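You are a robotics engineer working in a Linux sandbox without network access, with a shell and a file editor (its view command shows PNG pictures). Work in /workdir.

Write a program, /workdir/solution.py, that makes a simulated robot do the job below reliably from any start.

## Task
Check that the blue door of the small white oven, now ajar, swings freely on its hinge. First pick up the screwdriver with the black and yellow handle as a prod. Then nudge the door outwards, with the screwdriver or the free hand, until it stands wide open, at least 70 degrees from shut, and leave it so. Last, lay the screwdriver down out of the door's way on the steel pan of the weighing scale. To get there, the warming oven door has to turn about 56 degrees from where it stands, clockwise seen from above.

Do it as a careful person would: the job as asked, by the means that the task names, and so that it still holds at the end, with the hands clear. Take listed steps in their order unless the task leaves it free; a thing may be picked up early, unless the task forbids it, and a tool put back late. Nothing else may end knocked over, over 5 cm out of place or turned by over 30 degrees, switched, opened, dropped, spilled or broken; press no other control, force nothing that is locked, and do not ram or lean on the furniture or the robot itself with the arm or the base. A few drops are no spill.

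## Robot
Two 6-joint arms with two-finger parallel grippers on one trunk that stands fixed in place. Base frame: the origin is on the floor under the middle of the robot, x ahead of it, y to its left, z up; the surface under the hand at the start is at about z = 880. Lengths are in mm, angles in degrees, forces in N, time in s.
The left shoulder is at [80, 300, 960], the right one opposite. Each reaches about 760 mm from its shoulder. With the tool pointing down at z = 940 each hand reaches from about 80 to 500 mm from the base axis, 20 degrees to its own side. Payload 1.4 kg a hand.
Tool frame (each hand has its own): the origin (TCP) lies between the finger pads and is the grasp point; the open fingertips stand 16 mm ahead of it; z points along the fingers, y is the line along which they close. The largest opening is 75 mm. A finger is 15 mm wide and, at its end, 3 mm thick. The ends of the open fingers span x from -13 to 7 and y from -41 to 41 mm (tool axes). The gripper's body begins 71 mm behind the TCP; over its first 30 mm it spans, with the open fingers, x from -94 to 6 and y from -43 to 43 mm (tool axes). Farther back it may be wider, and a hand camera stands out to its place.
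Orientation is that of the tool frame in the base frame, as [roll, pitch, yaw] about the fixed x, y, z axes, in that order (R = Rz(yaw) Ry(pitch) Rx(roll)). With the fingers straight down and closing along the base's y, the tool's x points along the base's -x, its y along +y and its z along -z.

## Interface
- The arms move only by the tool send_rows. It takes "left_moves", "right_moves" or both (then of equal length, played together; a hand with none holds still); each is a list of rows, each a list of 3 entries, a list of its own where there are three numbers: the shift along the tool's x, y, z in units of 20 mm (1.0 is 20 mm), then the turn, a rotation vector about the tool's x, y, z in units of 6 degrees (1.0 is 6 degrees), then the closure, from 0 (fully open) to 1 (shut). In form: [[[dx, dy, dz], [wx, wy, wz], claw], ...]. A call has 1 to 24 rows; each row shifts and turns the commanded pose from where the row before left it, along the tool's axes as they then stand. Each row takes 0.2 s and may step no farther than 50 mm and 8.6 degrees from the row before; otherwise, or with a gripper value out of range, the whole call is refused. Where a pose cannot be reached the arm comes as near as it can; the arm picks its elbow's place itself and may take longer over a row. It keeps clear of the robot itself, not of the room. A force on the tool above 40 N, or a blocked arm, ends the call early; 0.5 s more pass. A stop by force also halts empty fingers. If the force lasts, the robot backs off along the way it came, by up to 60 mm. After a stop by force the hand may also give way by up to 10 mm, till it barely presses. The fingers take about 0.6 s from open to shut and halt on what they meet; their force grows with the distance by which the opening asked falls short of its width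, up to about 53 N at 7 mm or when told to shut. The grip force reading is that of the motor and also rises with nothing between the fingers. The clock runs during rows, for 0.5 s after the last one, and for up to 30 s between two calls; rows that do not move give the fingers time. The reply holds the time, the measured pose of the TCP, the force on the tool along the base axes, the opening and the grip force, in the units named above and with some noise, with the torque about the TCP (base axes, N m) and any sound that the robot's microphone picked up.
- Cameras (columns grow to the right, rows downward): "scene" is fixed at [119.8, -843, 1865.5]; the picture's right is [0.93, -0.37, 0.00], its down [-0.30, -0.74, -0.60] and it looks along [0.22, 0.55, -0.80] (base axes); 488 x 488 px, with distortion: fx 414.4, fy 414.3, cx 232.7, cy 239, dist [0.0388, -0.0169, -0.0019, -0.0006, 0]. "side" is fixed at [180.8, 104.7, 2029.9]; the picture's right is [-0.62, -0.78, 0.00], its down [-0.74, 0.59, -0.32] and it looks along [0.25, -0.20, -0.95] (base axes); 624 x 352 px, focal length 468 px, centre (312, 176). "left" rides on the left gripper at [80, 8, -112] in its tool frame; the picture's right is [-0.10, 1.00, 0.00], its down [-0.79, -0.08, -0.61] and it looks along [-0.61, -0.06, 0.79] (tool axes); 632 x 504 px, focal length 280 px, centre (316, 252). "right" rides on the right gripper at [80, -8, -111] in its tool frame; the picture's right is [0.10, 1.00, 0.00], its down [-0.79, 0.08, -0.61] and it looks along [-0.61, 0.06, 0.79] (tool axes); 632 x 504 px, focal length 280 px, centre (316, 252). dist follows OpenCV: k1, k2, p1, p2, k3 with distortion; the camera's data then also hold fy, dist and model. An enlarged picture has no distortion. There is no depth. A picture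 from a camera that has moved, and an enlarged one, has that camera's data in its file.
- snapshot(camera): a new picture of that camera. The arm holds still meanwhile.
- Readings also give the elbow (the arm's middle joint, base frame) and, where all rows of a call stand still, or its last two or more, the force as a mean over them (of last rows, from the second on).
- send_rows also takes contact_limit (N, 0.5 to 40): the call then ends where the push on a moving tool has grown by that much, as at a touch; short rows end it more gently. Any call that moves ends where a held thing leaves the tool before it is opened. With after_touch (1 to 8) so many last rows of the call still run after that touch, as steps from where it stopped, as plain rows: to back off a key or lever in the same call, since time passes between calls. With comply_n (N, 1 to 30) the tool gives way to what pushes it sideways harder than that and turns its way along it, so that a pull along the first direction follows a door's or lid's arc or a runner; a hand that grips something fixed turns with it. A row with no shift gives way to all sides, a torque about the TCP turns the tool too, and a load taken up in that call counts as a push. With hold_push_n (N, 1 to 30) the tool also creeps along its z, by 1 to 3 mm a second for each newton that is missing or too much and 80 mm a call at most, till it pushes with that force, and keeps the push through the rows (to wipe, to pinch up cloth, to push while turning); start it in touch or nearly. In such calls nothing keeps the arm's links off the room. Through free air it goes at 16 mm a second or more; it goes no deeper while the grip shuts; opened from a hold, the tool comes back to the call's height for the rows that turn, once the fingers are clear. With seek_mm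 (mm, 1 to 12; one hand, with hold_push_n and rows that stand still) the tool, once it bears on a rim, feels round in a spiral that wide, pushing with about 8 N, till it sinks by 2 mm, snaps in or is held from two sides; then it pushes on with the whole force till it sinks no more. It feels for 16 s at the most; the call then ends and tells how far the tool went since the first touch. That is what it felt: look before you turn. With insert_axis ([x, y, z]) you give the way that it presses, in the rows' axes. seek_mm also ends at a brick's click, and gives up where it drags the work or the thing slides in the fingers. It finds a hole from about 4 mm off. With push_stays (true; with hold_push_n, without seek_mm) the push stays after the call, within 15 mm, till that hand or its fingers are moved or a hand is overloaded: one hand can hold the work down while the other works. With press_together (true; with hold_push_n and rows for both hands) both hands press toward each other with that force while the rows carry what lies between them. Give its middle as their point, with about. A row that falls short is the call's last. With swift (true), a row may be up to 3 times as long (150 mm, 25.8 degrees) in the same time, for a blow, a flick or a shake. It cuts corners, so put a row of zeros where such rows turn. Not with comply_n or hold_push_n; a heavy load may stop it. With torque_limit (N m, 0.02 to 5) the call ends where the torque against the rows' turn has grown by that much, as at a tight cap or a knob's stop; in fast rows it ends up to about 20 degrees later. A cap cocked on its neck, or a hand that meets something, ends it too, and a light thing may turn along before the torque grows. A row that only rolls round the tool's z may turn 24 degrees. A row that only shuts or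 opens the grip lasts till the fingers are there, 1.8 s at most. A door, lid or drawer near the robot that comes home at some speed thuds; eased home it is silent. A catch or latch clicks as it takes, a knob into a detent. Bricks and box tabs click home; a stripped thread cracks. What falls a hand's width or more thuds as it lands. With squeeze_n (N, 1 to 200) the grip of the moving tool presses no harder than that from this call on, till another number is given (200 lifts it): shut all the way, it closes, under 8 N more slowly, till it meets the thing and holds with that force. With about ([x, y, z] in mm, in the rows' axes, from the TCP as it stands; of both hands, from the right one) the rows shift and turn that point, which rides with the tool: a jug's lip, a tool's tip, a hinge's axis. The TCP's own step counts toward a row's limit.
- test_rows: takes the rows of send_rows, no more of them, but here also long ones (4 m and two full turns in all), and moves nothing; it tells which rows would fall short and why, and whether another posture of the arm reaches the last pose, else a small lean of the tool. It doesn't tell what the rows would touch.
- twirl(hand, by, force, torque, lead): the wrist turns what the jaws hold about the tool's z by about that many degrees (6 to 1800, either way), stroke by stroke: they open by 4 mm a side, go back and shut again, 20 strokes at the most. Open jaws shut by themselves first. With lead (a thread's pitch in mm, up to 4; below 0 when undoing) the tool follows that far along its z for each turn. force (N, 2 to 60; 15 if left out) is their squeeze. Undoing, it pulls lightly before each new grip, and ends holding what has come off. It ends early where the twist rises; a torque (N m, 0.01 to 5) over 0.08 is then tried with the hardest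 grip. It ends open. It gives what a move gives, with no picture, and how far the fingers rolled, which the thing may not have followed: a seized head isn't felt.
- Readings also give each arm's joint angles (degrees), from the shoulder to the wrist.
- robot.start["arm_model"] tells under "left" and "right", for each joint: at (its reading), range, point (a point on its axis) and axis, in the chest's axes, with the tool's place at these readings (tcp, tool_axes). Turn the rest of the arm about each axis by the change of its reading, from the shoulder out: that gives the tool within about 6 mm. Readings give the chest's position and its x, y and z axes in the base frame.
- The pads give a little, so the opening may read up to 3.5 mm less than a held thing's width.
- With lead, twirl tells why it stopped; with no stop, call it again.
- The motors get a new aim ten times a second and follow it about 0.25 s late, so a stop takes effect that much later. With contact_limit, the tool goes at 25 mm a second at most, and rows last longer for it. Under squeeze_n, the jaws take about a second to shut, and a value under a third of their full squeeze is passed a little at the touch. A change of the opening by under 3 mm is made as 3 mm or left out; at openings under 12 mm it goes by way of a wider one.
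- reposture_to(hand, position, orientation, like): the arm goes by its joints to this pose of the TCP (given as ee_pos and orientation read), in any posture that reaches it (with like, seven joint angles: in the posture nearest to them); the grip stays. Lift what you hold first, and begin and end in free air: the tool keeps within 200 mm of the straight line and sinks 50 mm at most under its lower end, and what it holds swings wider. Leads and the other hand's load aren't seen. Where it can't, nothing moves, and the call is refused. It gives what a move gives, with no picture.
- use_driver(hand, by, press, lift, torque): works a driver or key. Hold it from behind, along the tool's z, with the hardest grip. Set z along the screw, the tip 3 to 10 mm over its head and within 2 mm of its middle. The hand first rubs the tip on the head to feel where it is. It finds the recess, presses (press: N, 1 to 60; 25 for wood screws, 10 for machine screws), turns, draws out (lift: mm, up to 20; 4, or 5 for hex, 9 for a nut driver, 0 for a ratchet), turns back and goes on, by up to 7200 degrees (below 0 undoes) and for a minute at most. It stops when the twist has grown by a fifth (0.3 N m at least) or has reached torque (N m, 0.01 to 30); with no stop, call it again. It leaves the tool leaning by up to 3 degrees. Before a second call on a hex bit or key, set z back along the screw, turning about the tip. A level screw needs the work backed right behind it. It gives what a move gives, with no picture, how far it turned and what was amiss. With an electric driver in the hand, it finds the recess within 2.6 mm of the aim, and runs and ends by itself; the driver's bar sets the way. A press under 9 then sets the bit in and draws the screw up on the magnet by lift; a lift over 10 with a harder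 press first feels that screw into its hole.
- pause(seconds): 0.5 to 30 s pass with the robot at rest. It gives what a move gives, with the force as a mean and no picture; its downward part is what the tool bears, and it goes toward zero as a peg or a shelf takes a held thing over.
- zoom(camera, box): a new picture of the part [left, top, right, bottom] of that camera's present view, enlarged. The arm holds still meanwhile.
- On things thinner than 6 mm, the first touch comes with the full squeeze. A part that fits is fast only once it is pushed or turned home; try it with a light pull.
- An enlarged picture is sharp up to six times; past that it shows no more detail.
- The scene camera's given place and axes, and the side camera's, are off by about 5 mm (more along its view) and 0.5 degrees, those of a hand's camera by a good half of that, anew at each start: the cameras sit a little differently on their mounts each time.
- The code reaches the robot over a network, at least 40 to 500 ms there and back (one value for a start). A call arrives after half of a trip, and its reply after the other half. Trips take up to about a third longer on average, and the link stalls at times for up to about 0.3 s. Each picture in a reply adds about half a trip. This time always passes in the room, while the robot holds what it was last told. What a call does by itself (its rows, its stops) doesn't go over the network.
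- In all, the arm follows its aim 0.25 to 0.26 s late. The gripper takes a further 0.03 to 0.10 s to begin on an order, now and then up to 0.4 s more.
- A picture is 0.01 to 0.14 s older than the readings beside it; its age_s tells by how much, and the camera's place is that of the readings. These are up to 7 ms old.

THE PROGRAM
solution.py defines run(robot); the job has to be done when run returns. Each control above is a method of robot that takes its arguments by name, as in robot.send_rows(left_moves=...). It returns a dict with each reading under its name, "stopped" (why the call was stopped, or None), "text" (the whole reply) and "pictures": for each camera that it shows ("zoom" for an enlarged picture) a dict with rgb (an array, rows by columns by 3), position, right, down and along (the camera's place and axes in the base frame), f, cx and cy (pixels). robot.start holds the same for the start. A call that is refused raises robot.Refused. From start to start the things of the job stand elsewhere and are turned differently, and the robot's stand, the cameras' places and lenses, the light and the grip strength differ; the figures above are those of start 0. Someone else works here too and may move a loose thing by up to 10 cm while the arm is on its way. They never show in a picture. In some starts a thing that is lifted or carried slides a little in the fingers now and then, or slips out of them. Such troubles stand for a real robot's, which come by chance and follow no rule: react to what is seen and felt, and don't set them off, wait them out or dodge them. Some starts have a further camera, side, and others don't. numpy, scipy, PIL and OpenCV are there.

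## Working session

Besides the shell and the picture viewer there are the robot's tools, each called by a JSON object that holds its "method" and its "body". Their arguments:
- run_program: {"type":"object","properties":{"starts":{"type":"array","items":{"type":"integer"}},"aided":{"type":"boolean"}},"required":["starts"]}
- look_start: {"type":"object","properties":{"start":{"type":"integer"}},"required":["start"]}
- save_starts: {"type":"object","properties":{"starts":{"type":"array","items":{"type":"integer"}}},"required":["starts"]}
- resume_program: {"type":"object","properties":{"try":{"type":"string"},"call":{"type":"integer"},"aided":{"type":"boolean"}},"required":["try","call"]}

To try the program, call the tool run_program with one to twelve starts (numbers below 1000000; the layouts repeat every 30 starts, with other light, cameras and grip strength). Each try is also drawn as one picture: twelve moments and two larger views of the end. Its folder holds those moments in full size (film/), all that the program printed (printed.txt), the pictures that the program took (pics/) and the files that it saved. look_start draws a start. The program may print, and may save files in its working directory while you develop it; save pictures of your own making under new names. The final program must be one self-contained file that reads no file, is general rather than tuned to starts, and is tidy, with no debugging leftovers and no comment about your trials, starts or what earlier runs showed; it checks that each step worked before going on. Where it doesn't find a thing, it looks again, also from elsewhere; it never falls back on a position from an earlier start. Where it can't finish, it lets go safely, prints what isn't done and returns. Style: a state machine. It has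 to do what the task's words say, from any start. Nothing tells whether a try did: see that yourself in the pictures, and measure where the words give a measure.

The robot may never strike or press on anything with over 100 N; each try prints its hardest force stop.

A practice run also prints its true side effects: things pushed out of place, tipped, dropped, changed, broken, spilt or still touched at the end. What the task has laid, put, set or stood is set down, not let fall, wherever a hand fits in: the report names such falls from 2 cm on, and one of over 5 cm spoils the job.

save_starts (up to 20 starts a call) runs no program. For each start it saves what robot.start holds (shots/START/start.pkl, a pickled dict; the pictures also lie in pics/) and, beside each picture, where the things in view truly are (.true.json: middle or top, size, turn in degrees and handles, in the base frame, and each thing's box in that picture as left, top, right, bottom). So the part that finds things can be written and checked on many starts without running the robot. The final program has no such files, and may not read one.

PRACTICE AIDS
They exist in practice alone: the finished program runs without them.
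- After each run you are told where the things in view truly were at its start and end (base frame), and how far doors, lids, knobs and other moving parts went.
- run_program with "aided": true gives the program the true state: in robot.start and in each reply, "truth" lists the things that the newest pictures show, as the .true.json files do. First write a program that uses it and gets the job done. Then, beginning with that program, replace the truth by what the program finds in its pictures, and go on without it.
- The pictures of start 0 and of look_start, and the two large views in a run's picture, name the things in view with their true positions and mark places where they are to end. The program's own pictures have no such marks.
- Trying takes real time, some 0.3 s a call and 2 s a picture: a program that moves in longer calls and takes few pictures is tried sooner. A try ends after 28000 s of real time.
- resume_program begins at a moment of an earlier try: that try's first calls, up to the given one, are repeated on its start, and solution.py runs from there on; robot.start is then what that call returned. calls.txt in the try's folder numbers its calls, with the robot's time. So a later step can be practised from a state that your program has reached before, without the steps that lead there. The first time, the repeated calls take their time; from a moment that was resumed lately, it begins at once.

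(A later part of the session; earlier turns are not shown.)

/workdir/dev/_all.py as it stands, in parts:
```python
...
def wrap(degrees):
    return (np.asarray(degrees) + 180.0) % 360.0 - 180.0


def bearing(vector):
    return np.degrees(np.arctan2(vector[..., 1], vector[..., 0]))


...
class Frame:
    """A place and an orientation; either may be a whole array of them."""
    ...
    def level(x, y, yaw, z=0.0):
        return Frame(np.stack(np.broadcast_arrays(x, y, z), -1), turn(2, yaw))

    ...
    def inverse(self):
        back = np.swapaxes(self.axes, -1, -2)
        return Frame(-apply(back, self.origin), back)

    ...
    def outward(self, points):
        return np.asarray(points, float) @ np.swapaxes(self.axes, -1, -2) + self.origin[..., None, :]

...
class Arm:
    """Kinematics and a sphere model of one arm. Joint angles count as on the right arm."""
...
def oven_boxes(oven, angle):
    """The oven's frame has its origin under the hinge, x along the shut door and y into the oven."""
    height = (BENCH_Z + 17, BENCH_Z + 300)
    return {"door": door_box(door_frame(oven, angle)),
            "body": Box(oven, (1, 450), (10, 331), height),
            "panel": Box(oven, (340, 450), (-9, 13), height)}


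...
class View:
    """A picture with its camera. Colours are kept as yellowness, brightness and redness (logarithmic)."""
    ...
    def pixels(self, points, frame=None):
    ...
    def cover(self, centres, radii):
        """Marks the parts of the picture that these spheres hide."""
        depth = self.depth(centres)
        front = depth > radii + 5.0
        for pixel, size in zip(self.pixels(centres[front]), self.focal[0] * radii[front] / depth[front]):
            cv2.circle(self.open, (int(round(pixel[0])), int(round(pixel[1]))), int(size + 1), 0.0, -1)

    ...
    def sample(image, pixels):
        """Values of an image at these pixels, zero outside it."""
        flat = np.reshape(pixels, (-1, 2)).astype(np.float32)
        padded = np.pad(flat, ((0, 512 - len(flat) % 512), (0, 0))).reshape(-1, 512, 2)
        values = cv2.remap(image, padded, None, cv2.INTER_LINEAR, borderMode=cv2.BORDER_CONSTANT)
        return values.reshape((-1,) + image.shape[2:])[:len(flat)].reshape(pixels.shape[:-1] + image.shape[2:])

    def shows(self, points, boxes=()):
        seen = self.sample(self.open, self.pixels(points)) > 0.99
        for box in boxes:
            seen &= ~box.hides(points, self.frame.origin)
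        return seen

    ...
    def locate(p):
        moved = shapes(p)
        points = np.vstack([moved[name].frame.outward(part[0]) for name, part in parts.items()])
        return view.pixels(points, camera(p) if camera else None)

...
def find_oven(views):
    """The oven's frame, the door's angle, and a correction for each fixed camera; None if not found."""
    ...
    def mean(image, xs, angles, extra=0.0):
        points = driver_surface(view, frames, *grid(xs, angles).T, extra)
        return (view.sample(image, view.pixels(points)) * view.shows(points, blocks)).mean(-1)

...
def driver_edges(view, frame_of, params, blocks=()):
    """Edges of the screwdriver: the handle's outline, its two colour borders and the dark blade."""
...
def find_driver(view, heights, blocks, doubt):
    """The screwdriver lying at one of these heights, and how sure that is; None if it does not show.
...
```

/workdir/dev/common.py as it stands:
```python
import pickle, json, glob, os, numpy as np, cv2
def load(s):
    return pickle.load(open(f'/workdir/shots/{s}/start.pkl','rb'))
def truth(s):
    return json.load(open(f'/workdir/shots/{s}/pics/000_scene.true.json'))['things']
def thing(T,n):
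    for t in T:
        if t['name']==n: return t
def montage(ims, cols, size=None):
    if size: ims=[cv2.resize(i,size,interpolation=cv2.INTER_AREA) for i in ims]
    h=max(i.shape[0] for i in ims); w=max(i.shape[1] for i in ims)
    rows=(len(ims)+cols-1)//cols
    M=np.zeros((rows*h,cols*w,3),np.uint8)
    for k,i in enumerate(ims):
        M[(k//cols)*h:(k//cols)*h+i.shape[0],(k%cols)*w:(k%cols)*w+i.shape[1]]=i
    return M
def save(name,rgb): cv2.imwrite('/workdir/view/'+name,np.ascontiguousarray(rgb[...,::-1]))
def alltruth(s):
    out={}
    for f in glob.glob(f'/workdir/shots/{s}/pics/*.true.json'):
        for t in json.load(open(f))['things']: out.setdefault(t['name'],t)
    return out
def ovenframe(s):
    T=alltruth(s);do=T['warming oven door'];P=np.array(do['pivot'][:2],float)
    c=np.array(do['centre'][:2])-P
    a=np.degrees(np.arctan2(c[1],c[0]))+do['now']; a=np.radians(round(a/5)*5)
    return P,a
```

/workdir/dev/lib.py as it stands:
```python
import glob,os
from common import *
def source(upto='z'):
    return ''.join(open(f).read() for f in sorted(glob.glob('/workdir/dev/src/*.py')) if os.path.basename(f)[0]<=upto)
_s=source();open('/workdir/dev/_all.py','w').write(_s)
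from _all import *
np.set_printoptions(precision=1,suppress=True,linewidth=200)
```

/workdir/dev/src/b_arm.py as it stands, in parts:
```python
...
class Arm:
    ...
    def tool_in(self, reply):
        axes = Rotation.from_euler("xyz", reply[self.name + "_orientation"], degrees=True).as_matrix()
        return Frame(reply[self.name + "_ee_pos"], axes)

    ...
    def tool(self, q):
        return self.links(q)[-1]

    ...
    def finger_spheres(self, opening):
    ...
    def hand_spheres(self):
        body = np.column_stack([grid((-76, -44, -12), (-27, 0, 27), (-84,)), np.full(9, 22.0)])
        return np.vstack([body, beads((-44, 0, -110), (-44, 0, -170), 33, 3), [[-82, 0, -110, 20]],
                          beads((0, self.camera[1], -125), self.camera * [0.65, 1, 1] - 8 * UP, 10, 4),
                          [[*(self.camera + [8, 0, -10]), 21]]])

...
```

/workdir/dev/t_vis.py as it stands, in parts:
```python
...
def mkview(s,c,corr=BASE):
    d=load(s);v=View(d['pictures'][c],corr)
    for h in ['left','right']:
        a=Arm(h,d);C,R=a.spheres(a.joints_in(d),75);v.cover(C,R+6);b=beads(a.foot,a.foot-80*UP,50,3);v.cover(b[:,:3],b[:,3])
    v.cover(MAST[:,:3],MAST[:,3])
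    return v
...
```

```bash
cd /workdir/dev; cat > t_sd.py <<'E'
from lib import *
L0=pickle.load(open('../runs/004_start0/log.pkl','rb'));L12=pickle.load(open('../runs/003_start12/log.pkl','rb'))
a=Arm('right',load(0));ims=[]
def draw(v,pic,f,size=400):
    e=driver_edges(v,lambda p:f,None);uv=e.locate(None);c=v.pixels(f.outward([[55,0,0]]))[0];h=np.abs(uv-c).max()*1.15;k=size/2/h
    im=cv2.warpAffine(pic['rgb'],np.array([[k,0,size/2-k*c[0]],[0,k,size/2-k*c[1]]]),(size,size),flags=cv2.INTER_CUBIC)
    for u in uv: cv2.circle(im,tuple(int(x) for x in np.round((u-c)*k+size/2)),1,(255,0,255),-1)
    return im
if __name__=='__main__':
  for i in [0,1,4,7]:
    pic=L0[i][1]['pictures']['right'];v=View(pic);tool=v.frame@Frame(a.camera,a.tool_in(load(0)).axes.T@View(load(0)['pictures']['right']).frame.axes).inverse()
    S=np.vstack([a.hand_spheres()[:13],a.finger_spheres(75)]);v.cover(tool.outward(S[:,:3]),S[:,3])
    r=find_driver(v,[895.5],[],(10,4));sd=thing(L0[i][1]['truth'],'flat screwdriver')
    if r is None: print(i,None);ims.append(cv2.resize((pic['rgb']*(0.5+.5*v.open[...,None])).astype(np.uint8),(400,400)));continue
    f=r[0];print(i,tool.origin,'err',f.outward([[55,0,0]])[0]-sd['centre'],'handle',f.outward([[-5,0,0]])[0]-sd['handles'][0],'yaw',wrap(bearing(f.axes[:,0])-sd['yaw']),'rise',np.degrees(f.axes[2,0]),r[1]);ims.append(draw(v,pic,f))
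  pic=L12[1][1]['pictures']['zoom'];v=View(pic);f,sc=find_driver(v,[895.5],[],(3,3));print(f.origin,bearing(f.axes[:,0]),np.degrees(f.axes[2,0]),sc);ims.append(draw(v,pic,f))
  save('m.png',np.hstack(ims))
E
python3 t_sd.py
```

```text
0 [ 330.6 -327.1 1030.4] err [ 3.6 -0.3 10.7] handle [ 7.8 -2.8  9.6] yaw -4.957146479676737 rise 1.045553864858881 4.929363776061495
1 [ 398.4 -300.1  983.6] err [2.8 4.6 2.3] handle [2.9 4.  3. ] yaw -0.6845990647349822 rise -0.6241017989407155 3.940259055393498
4 [ 429.  -326.9  981.9] err [ 4.5 -0.1 -1.3] handle [ 4.9 -0.8 -1. ] yaw -0.8974220226786542 rise -0.2301500676454788 3.96159133544335
7 [ 458.2 -346.6  921.1] err [ 0.4  2.7 -1.5] handle [ 1.1  2.3 -0.1] yaw -0.35551180791637194 rise 2.476312138258647 3.4954283020713115
[ 473.5 -235.7  895.6] -115.79176060012132 -2.894013994158633 4.536298044657303
```

View /workdir/view/m.png

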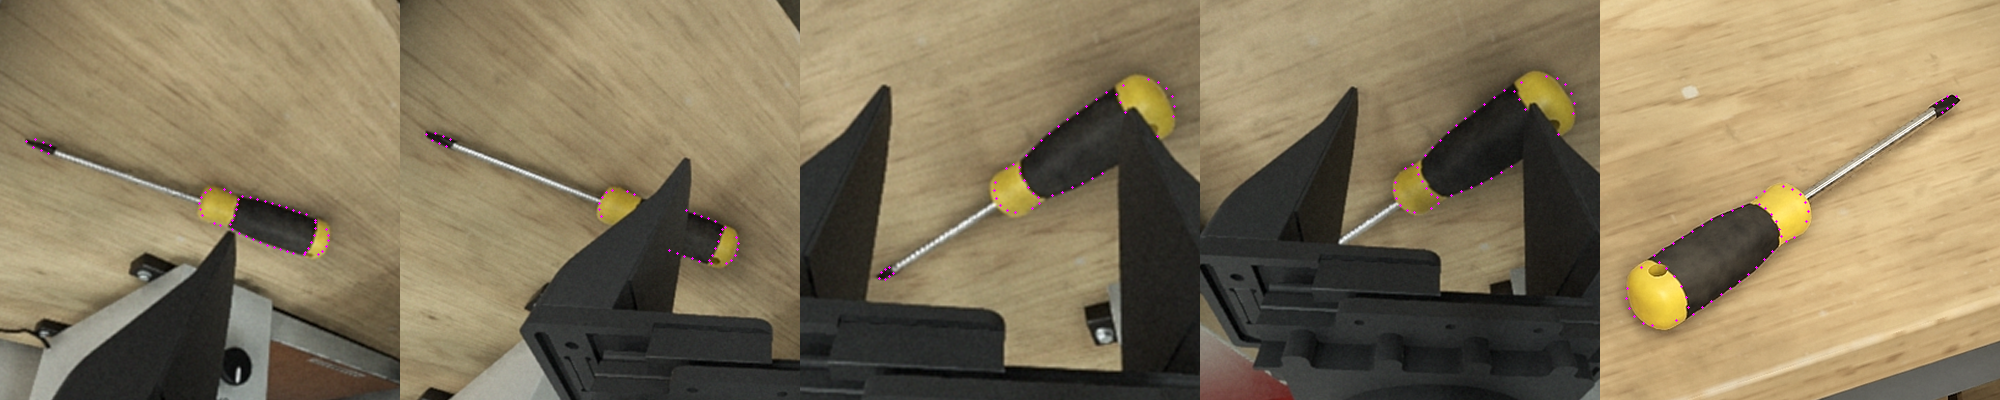

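```bash
cd /workdir/dev; cat > ortho.py <<'E'
from t_vis import *
X,Y=np.meshgrid(np.arange(-300,1200,2.),np.arange(500,-400,-2.));st=[]
X2,Y2=np.meshgrid(np.arange(-200,300,2.),np.arange(450,-450,-2.));st2=[]
for s in range(40):
    views=[mkview(s,c) for c in ['scene','side']];ov,ang,corr=find_oven(views);P,a=ovenframe(s);F=Frame.level(P[0],P[1],np.degrees(a))
    for c,k in zip(['scene','side'],corr):
        v=mkview(s,c,k);rgb=load(s)['pictures'][c]['rgb'].astype(np.float32)
        pts=F.outward(np.stack([X,Y,0*X+880],-1));ok=v.shows(pts,list(oven_boxes(F,30).values()));im=v.sample(rgb,v.pixels(pts));im[~ok]=np.nan;st.append(im.astype(np.float16))
        pts=np.stack([X2,Y2,0*X2+859],-1);im=v.sample(rgb,v.pixels(pts));im[im.sum(-1)==0]=np.nan;st2.append(im.astype(np.float16))
def med(st):
    st=np.array(st);return np.concatenate([np.nan_to_num(np.nanmedian(st[:,i:i+50].astype(np.float32),0)) for i in range(0,450,50)]).astype(np.uint8)
import warnings;warnings.simplefilter('ignore')
M=med(st);M2=(255*(med(st2)/255)**.6).astype(np.uint8)
for x in range(-200,1200,100): cv2.putText(M,str(x),((x+300)//2,445),0,.35,(255,0,255));cv2.line(M,((x+300)//2,425),((x+300)//2,450),(255,0,255))
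for y in range(-300,500,100): cv2.putText(M,str(y),(0,(500-y)//2),0,.35,(255,0,255));cv2.line(M,(0,(500-y)//2),(40,(500-y)//2),(255,0,255))
cv2.drawMarker(M2,(100,225),(255,0,255))
save('m.png',np.hstack([M,M2]))
g=M.astype(int).sum(2);print('front',[(500-2*i,int(g[i,200:260].mean())) for i in range(378,392)]);print('left',[(2*i-300,int(g[340:370,i].mean())) for i in range(132,148)])
E
python3 ortho.py
```

```text
front [(-256, 446), (-258, 437), (-260, 429), (-262, 438), (-264, 464), (-266, 489), (-268, 476), (-270, 425), (-272, 388), (-274, 370), (-276, 360), (-278, 355), (-280, 335), (-282, 324)]
left [(-36, 235), (-34, 234), (-32, 233), (-30, 232), (-28, 231), (-26, 229), (-24, 224), (-22, 224), (-20, 254), (-18, 332), (-16, 406), (-14, 437), (-12, 438), (-10, 432), (-8, 432), (-6, 433)]
```

View /workdir/view/m.png

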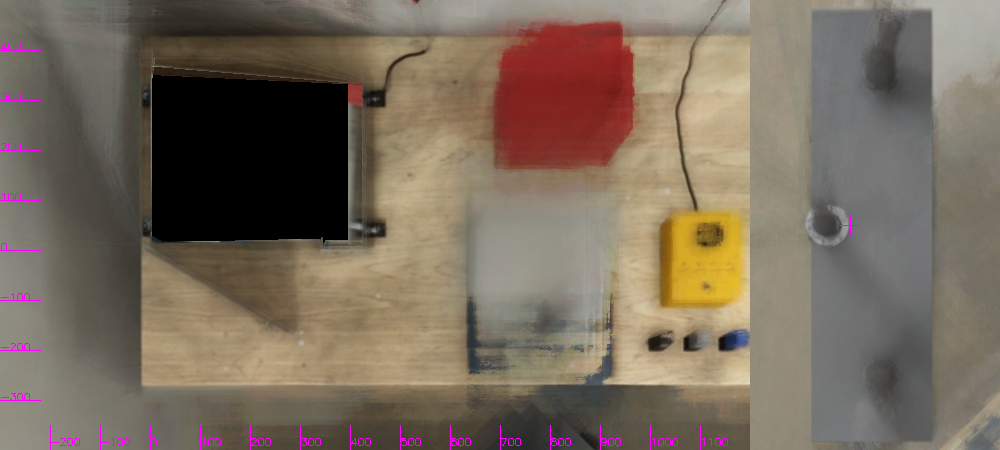

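```bash
cd /workdir; ls dev dev/src runs; wc -l dev/src/*
```

```text
dev:
_all.py
calib.py
colours.py
common.py
dims.json
exp_base.py
kin0.py
lib.py
meas.py
meas2.py
ortho.py
src
t_kin.py
t_sd.py
t_vis.py

dev/src:
a_geometry.py
b_arm.py
c_things.py
d_views.py
e_finders.py

runs:
003_start12
004_start0
004_start12
  126 dev/src/a_geometry.py
   95 dev/src/b_arm.py
   45 dev/src/c_things.py
  147 dev/src/d_views.py
  262 dev/src/e_finders.py
  675 total
```

```bash
cd /workdir/dev/src; cat a_geometry.py b_arm.py c_things.py
```

```text
"""Opens the oven door with the screwdriver as a prod, then lays the screwdriver on the scale.

Lengths are in mm and angles in degrees, in the robot's base frame. The oven, its door, the scale
and the screwdriver are found by fitting their shapes to the pictures. Every motion is planned
against these shapes, and a state machine (class Job) checks each step before it takes the next.
"""
from collections import namedtuple

import cv2
import numpy as np
from scipy.spatial.transform import Rotation

# ------------------------------------------------------------------------------------ geometry

BENCH_Z = 880.0
UP = np.array([0.0, 0.0, 1.0])


def turn(axis, degrees):
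    """Rotation matrices about the coordinate axis 0, 1 or 2, for any array of angles."""
    a = np.radians(np.asarray(degrees, float))
    i, j = (axis + 1) % 3, (axis + 2) % 3
    m = np.zeros(a.shape + (3, 3))
    m[..., axis, axis] = 1.0
    m[..., i, i] = m[..., j, j] = np.cos(a)
    m[..., j, i] = np.sin(a)
    m[..., i, j] = -np.sin(a)
    return m


def spin(rotation_vector):
    return Rotation.from_rotvec(rotation_vector, degrees=True).as_matrix()


def spin_of(matrix):
    return Rotation.from_matrix(matrix).as_rotvec(degrees=True)


def apply(matrix, vector):
    return (matrix @ np.asarray(vector, float)[..., None])[..., 0]


def norm(vector):
    return np.linalg.norm(vector, axis=-1)


def unit(vector):
    return vector / (norm(vector)[..., None] + 1e-12)


def wrap(degrees):
    return (np.asarray(degrees) + 180.0) % 360.0 - 180.0


def bearing(vector):
    return np.degrees(np.arctan2(vector[..., 1], vector[..., 0]))


def grid(*axes):
    """All combinations of the given values, one to a row."""
    return np.stack(np.meshgrid(*axes, indexing="ij"), -1).reshape(-1, len(axes)).astype(float)


class Frame:
    """A place and an orientation; either may be a whole array of them."""

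    def __init__(self, origin, axes):
        self.origin, self.axes = np.asarray(origin, float), np.asarray(axes, float)

    @staticmethod
    def level(x, y, yaw, z=0.0):
        return Frame(np.stack(np.broadcast_arrays(x, y, z), -1), turn(2, yaw))

    def __getitem__(self, index):
        return Frame(self.origin[index], self.axes[index])

    def __matmul__(self, other):
        return Frame(self.origin + apply(self.axes, other.origin), self.axes @ other.axes)

    def inverse(self):
        back = np.swapaxes(self.axes, -1, -2)
        return Frame(-apply(back, self.origin), back)

    def moved(self, shift):
        return Frame(self.origin + shift, self.axes)

    def outward(self, points):
        return np.asarray(points, float) @ np.swapaxes(self.axes, -1, -2) + self.origin[..., None, :]

    def inward(self, points):
        return (points - self.origin) @ self.axes


BASE = Frame(np.zeros(3), np.eye(3))


class Box:
    """A box that spans the ranges x, y and z of a frame."""

    def __init__(self, frame, x, y, z):
        self.frame = frame
        self.low, self.high = np.array([x, y, z], float).T

    def corners(self):
        return self.frame.outward(grid(*zip(self.low, self.high)))

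    def distance(self, points):
        """Signed distance: negative inside."""
        p = self.frame.inward(points)
        d = np.maximum(self.low - p, p - self.high)
        return norm(np.maximum(d, 0.0)) + np.minimum(d.max(-1), 0.0)

    def hides(self, points, eye):
        """Whether the box stands between the eye and each point."""
        start = self.frame.inward(eye)
        way = self.frame.inward(points) - start + 1e-9
        a, b = (self.low + 1.0 - start) / way, (self.high - 1.0 - start) / way
        enter, leave = np.minimum(a, b).max(-1), np.maximum(a, b).min(-1)
        return (enter < leave) & (enter < 1.0) & (leave > 0.0)


def beads(start, end, radius, count):
    """A row of spheres, each given as x, y, z and radius."""
    return np.column_stack([np.linspace(start, end, count), np.linspace(*np.broadcast_to(radius, 2), count)])


# ------------------------------------------------------------------------------------- the arms

FULL_OPENING = 75.0
SHOULDER_OUT, UPPER_ARM, FOREARM, WRIST = 20.0, 264.0, np.array([245.0, 0.0, 60.0]), 74.0
TCP_FROM_WRIST = np.array([44.0, 0.0, 166.3])
TOOL_AXES = np.array([[0.0, 0.0, 1.0], [0.0, 1.0, 0.0], [-1.0, 0.0, 0.0]])
PLATE = Box(BASE, (-78, 162), (-432, 432), (797, 859))
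MAST = beads((-40, 0, 880), (-40, 0, 1540), 38, 12)


class Arm:
    """Kinematics and a sphere model of one arm. Joint angles count as on the right arm."""

    def __init__(self, name, start):
        self.name = name
        self.side = 1.0 if name == "left" else -1.0
        self.foot = np.array([60.0, 300.0 * self.side, 960.0])
        ranges = np.delete(np.array(start["arm_model"][name]["range"], float), 2, 0)
        self.low, self.high = np.sort([self.mirrored(end) for end in ranges.T], 0)
        self.camera = self.tool_in(start).inward(np.asarray(start["pictures"][name]["position"]))

    def mirrored(self, angles):
        if self.side < 0:
            return np.array(angles, float)
        return np.array([-1, 1, 1, 1, -1, -1]) * angles + np.array([0, 0, 0, 0, 180.0, 0])

    def joints_in(self, reply):
        return self.mirrored(np.delete(np.array(reply[self.name + "_joint angles"], float), 2))

    def tool_in(self, reply):
        axes = Rotation.from_euler("xyz", reply[self.name + "_orientation"], degrees=True).as_matrix()
        return Frame(reply[self.name + "_ee_pos"], axes)

    def links(self, q):
        """Frames of the upper arm, the forearm, the wrist and the tool."""
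        plane = turn(2, q[..., 0])
        upper = Frame(self.foot + SHOULDER_OUT * plane[..., 0], plane @ turn(1, q[..., 1]))
        fore = upper @ Frame(UPPER_ARM * UP, turn(1, q[..., 2] - 90.0))
        wrist = fore @ Frame(FOREARM, turn(1, q[..., 3]))
        hand = turn(2, 90.0 - q[..., 4]) @ turn(0, q[..., 5]) @ TOOL_AXES
        tool = wrist @ Frame(np.array([WRIST, 0.0, 0.0]) + apply(hand, TCP_FROM_WRIST), hand)
        return upper, fore, wrist, tool

    def tool(self, q):
        return self.links(q)[-1]

    def solve(self, tool):
        """Joint angles for tool poses, and the reach that is left over (negative: out of reach)."""
        centre = tool.origin - apply(tool.axes, TCP_FROM_WRIST) - self.foot
        q1 = bearing(centre)
        axes = turn(2, -q1) @ tool.axes
        pitch = np.degrees(np.arctan2(-axes[..., 2, 2], axes[..., 0, 2]))
        q5 = 90.0 - np.degrees(np.arcsin(np.clip(axes[..., 1, 2], -1.0, 1.0)))
        rest = turn(2, q5 - 90.0) @ turn(1, -pitch) @ axes @ TOOL_AXES.T
        q6 = np.degrees(np.arctan2(rest[..., 2, 1], rest[..., 1, 1]))
        out = norm(centre[..., :2]) - SHOULDER_OUT - WRIST * np.cos(np.radians(pitch))
        up = centre[..., 2] + WRIST * np.sin(np.radians(pitch))
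        span, fore = np.hypot(out, up), norm(FOREARM)
        bend = np.arccos(np.clip((span ** 2 - UPPER_ARM ** 2 - fore ** 2) / (2 * UPPER_ARM * fore), -1, 1))
        q2 = np.degrees(np.arctan2(out, up) - np.arctan2(fore * np.sin(bend), UPPER_ARM + fore * np.cos(bend)))
        q3 = np.degrees(bend + np.arctan2(FOREARM[2], FOREARM[0]))
        q4 = wrap(pitch - q2 - q3 + 90.0)
        return np.stack([q1, q2, q3, q4, q5, q6], -1), UPPER_ARM + fore - span

    def leeway(self, q):
        """How far the nearest joint is from its limit."""
        return np.minimum(q - self.low, self.high - q).min(-1)

    def finger_spheres(self, opening):
        half = opening / 2
        one = np.vstack([beads((0, half + 2, 13), (-2, half + 4, -2), (4, 7), 3),
                         beads((-7, half + 2, 11), (-14, half + 5, -4), (4, 7), 2),
                         beads((-5, half + 8, -16), (-8, half + 19, -50), (10, 15), 3),
                         beads((-24, half + 9, -22), (-42, half + 13, -40), (11, 13), 2),
                         beads((-12, half + 18, -62), (-80, half + 18, -62), 15, 5)])
        return np.vstack([one, one * [1, -1, 1, 1]])

    def hand_spheres(self):
        body = np.column_stack([grid((-76, -44, -12), (-27, 0, 27), (-84,)), np.full(9, 22.0)])
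        return np.vstack([body, beads((-44, 0, -110), (-44, 0, -170), 33, 3), [[-82, 0, -110, 20]],
                          beads((0, self.camera[1], -125), self.camera * [0.65, 1, 1] - 8 * UP, 10, 4),
                          [[*(self.camera + [8, 0, -10]), 21]]])

    def spheres(self, q, opening):
        """Centres and radii of the spheres that cover the arm: links first, then hand and fingers."""
        parts = (beads((0, 0, 0), (0, 0, UPPER_ARM), 45, 6),
                 np.vstack([[[25, 0, 45, 45]], beads((70, 0, 60), FOREARM, 38, 6)]),
                 beads((40, 0, 0), (WRIST, 0, 0), 40, 2),
                 beads((WRIST, 0, 45), (WRIST, 0, 68), 38, 2),
                 np.vstack([self.hand_spheres(), self.finger_spheres(opening)]))
        upper, fore, wrist, tool = self.links(q)
        centres = [frame.outward(part[:, :3]) for frame, part in zip((upper, fore, wrist, wrist, tool), parts)]
        return np.concatenate(centres, -2), np.concatenate([part[:, 3] for part in parts])


# ------------------------------------------------------------------------------------ the things

DOOR_AJAR, DOOR_REQUIRED, DOOR_AIM = 30.0, 70.0, 86.0
DOOR_WIDTH, DOOR_HALF_THICKNESS = 334.0, 9.0
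PAN_Z = BENCH_Z + 50.0

# The screwdriver's frame: origin in the middle of the black grip, x towards the blade.
BUTT, CAP_END, NECK, COLLAR_END, BLADE, TIP = -52.0, -32.0, 31.0, 55.0, 145.0, 161.0
PROFILE = np.array([(-38.0, 14.0), (-33.5, 16.3), (-28.0, 16.6), (-14.0, 16.6), (0.0, 16.3), (10.0, 15.7),
                    (20.0, 14.2), (31.0, 12.3), (38.0, 13.0), (42.0, 13.2), (45.0, 10.0)])
REST_HEIGHT = 15.5
DRIVER_SPHERES = np.vstack([beads((-35, 0, 0), (42, 0, 0), (16.5, 13.5), 6), beads((65, 0, 0), (TIP - 3, 0, 0), 4, 7)])


def handle_radius(x):
    return np.interp(x, *PROFILE.T)


def driver_frame(x, y, z, yaw, dip=0.0):
    return Frame(np.stack(np.broadcast_arrays(x, y, z), -1), turn(2, yaw) @ turn(1, dip))


def door_frame(oven, angle):
    """The door's frame: x from the hinge to the free edge, y towards the inner side."""
    return oven @ Frame(np.zeros(3), turn(2, -np.asarray(angle, float)))


def door_box(frame):
    return Box(frame, (3, DOOR_WIDTH), (-DOOR_HALF_THICKNESS, DOOR_HALF_THICKNESS), (BENCH_Z + 25, BENCH_Z + 295))


def oven_boxes(oven, angle):
    """The oven's frame has its origin under the hinge, x along the shut door and y into the oven."""
    height = (BENCH_Z + 17, BENCH_Z + 300)
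    return {"door": door_box(door_frame(oven, angle)),
            "body": Box(oven, (1, 450), (10, 331), height),
            "panel": Box(oven, (340, 450), (-9, 13), height)}


def scale_boxes(scale):
    """The scale's frame has its origin under the middle of the pan, and y away from the keys."""
    return {"scale": Box(scale, (-148, 148), (-212, 145), (BENCH_Z + 8, BENCH_Z + 34)),
            "pan": Box(scale, (-142, 142), (-139, 139), (BENCH_Z + 36, PAN_Z))}
```

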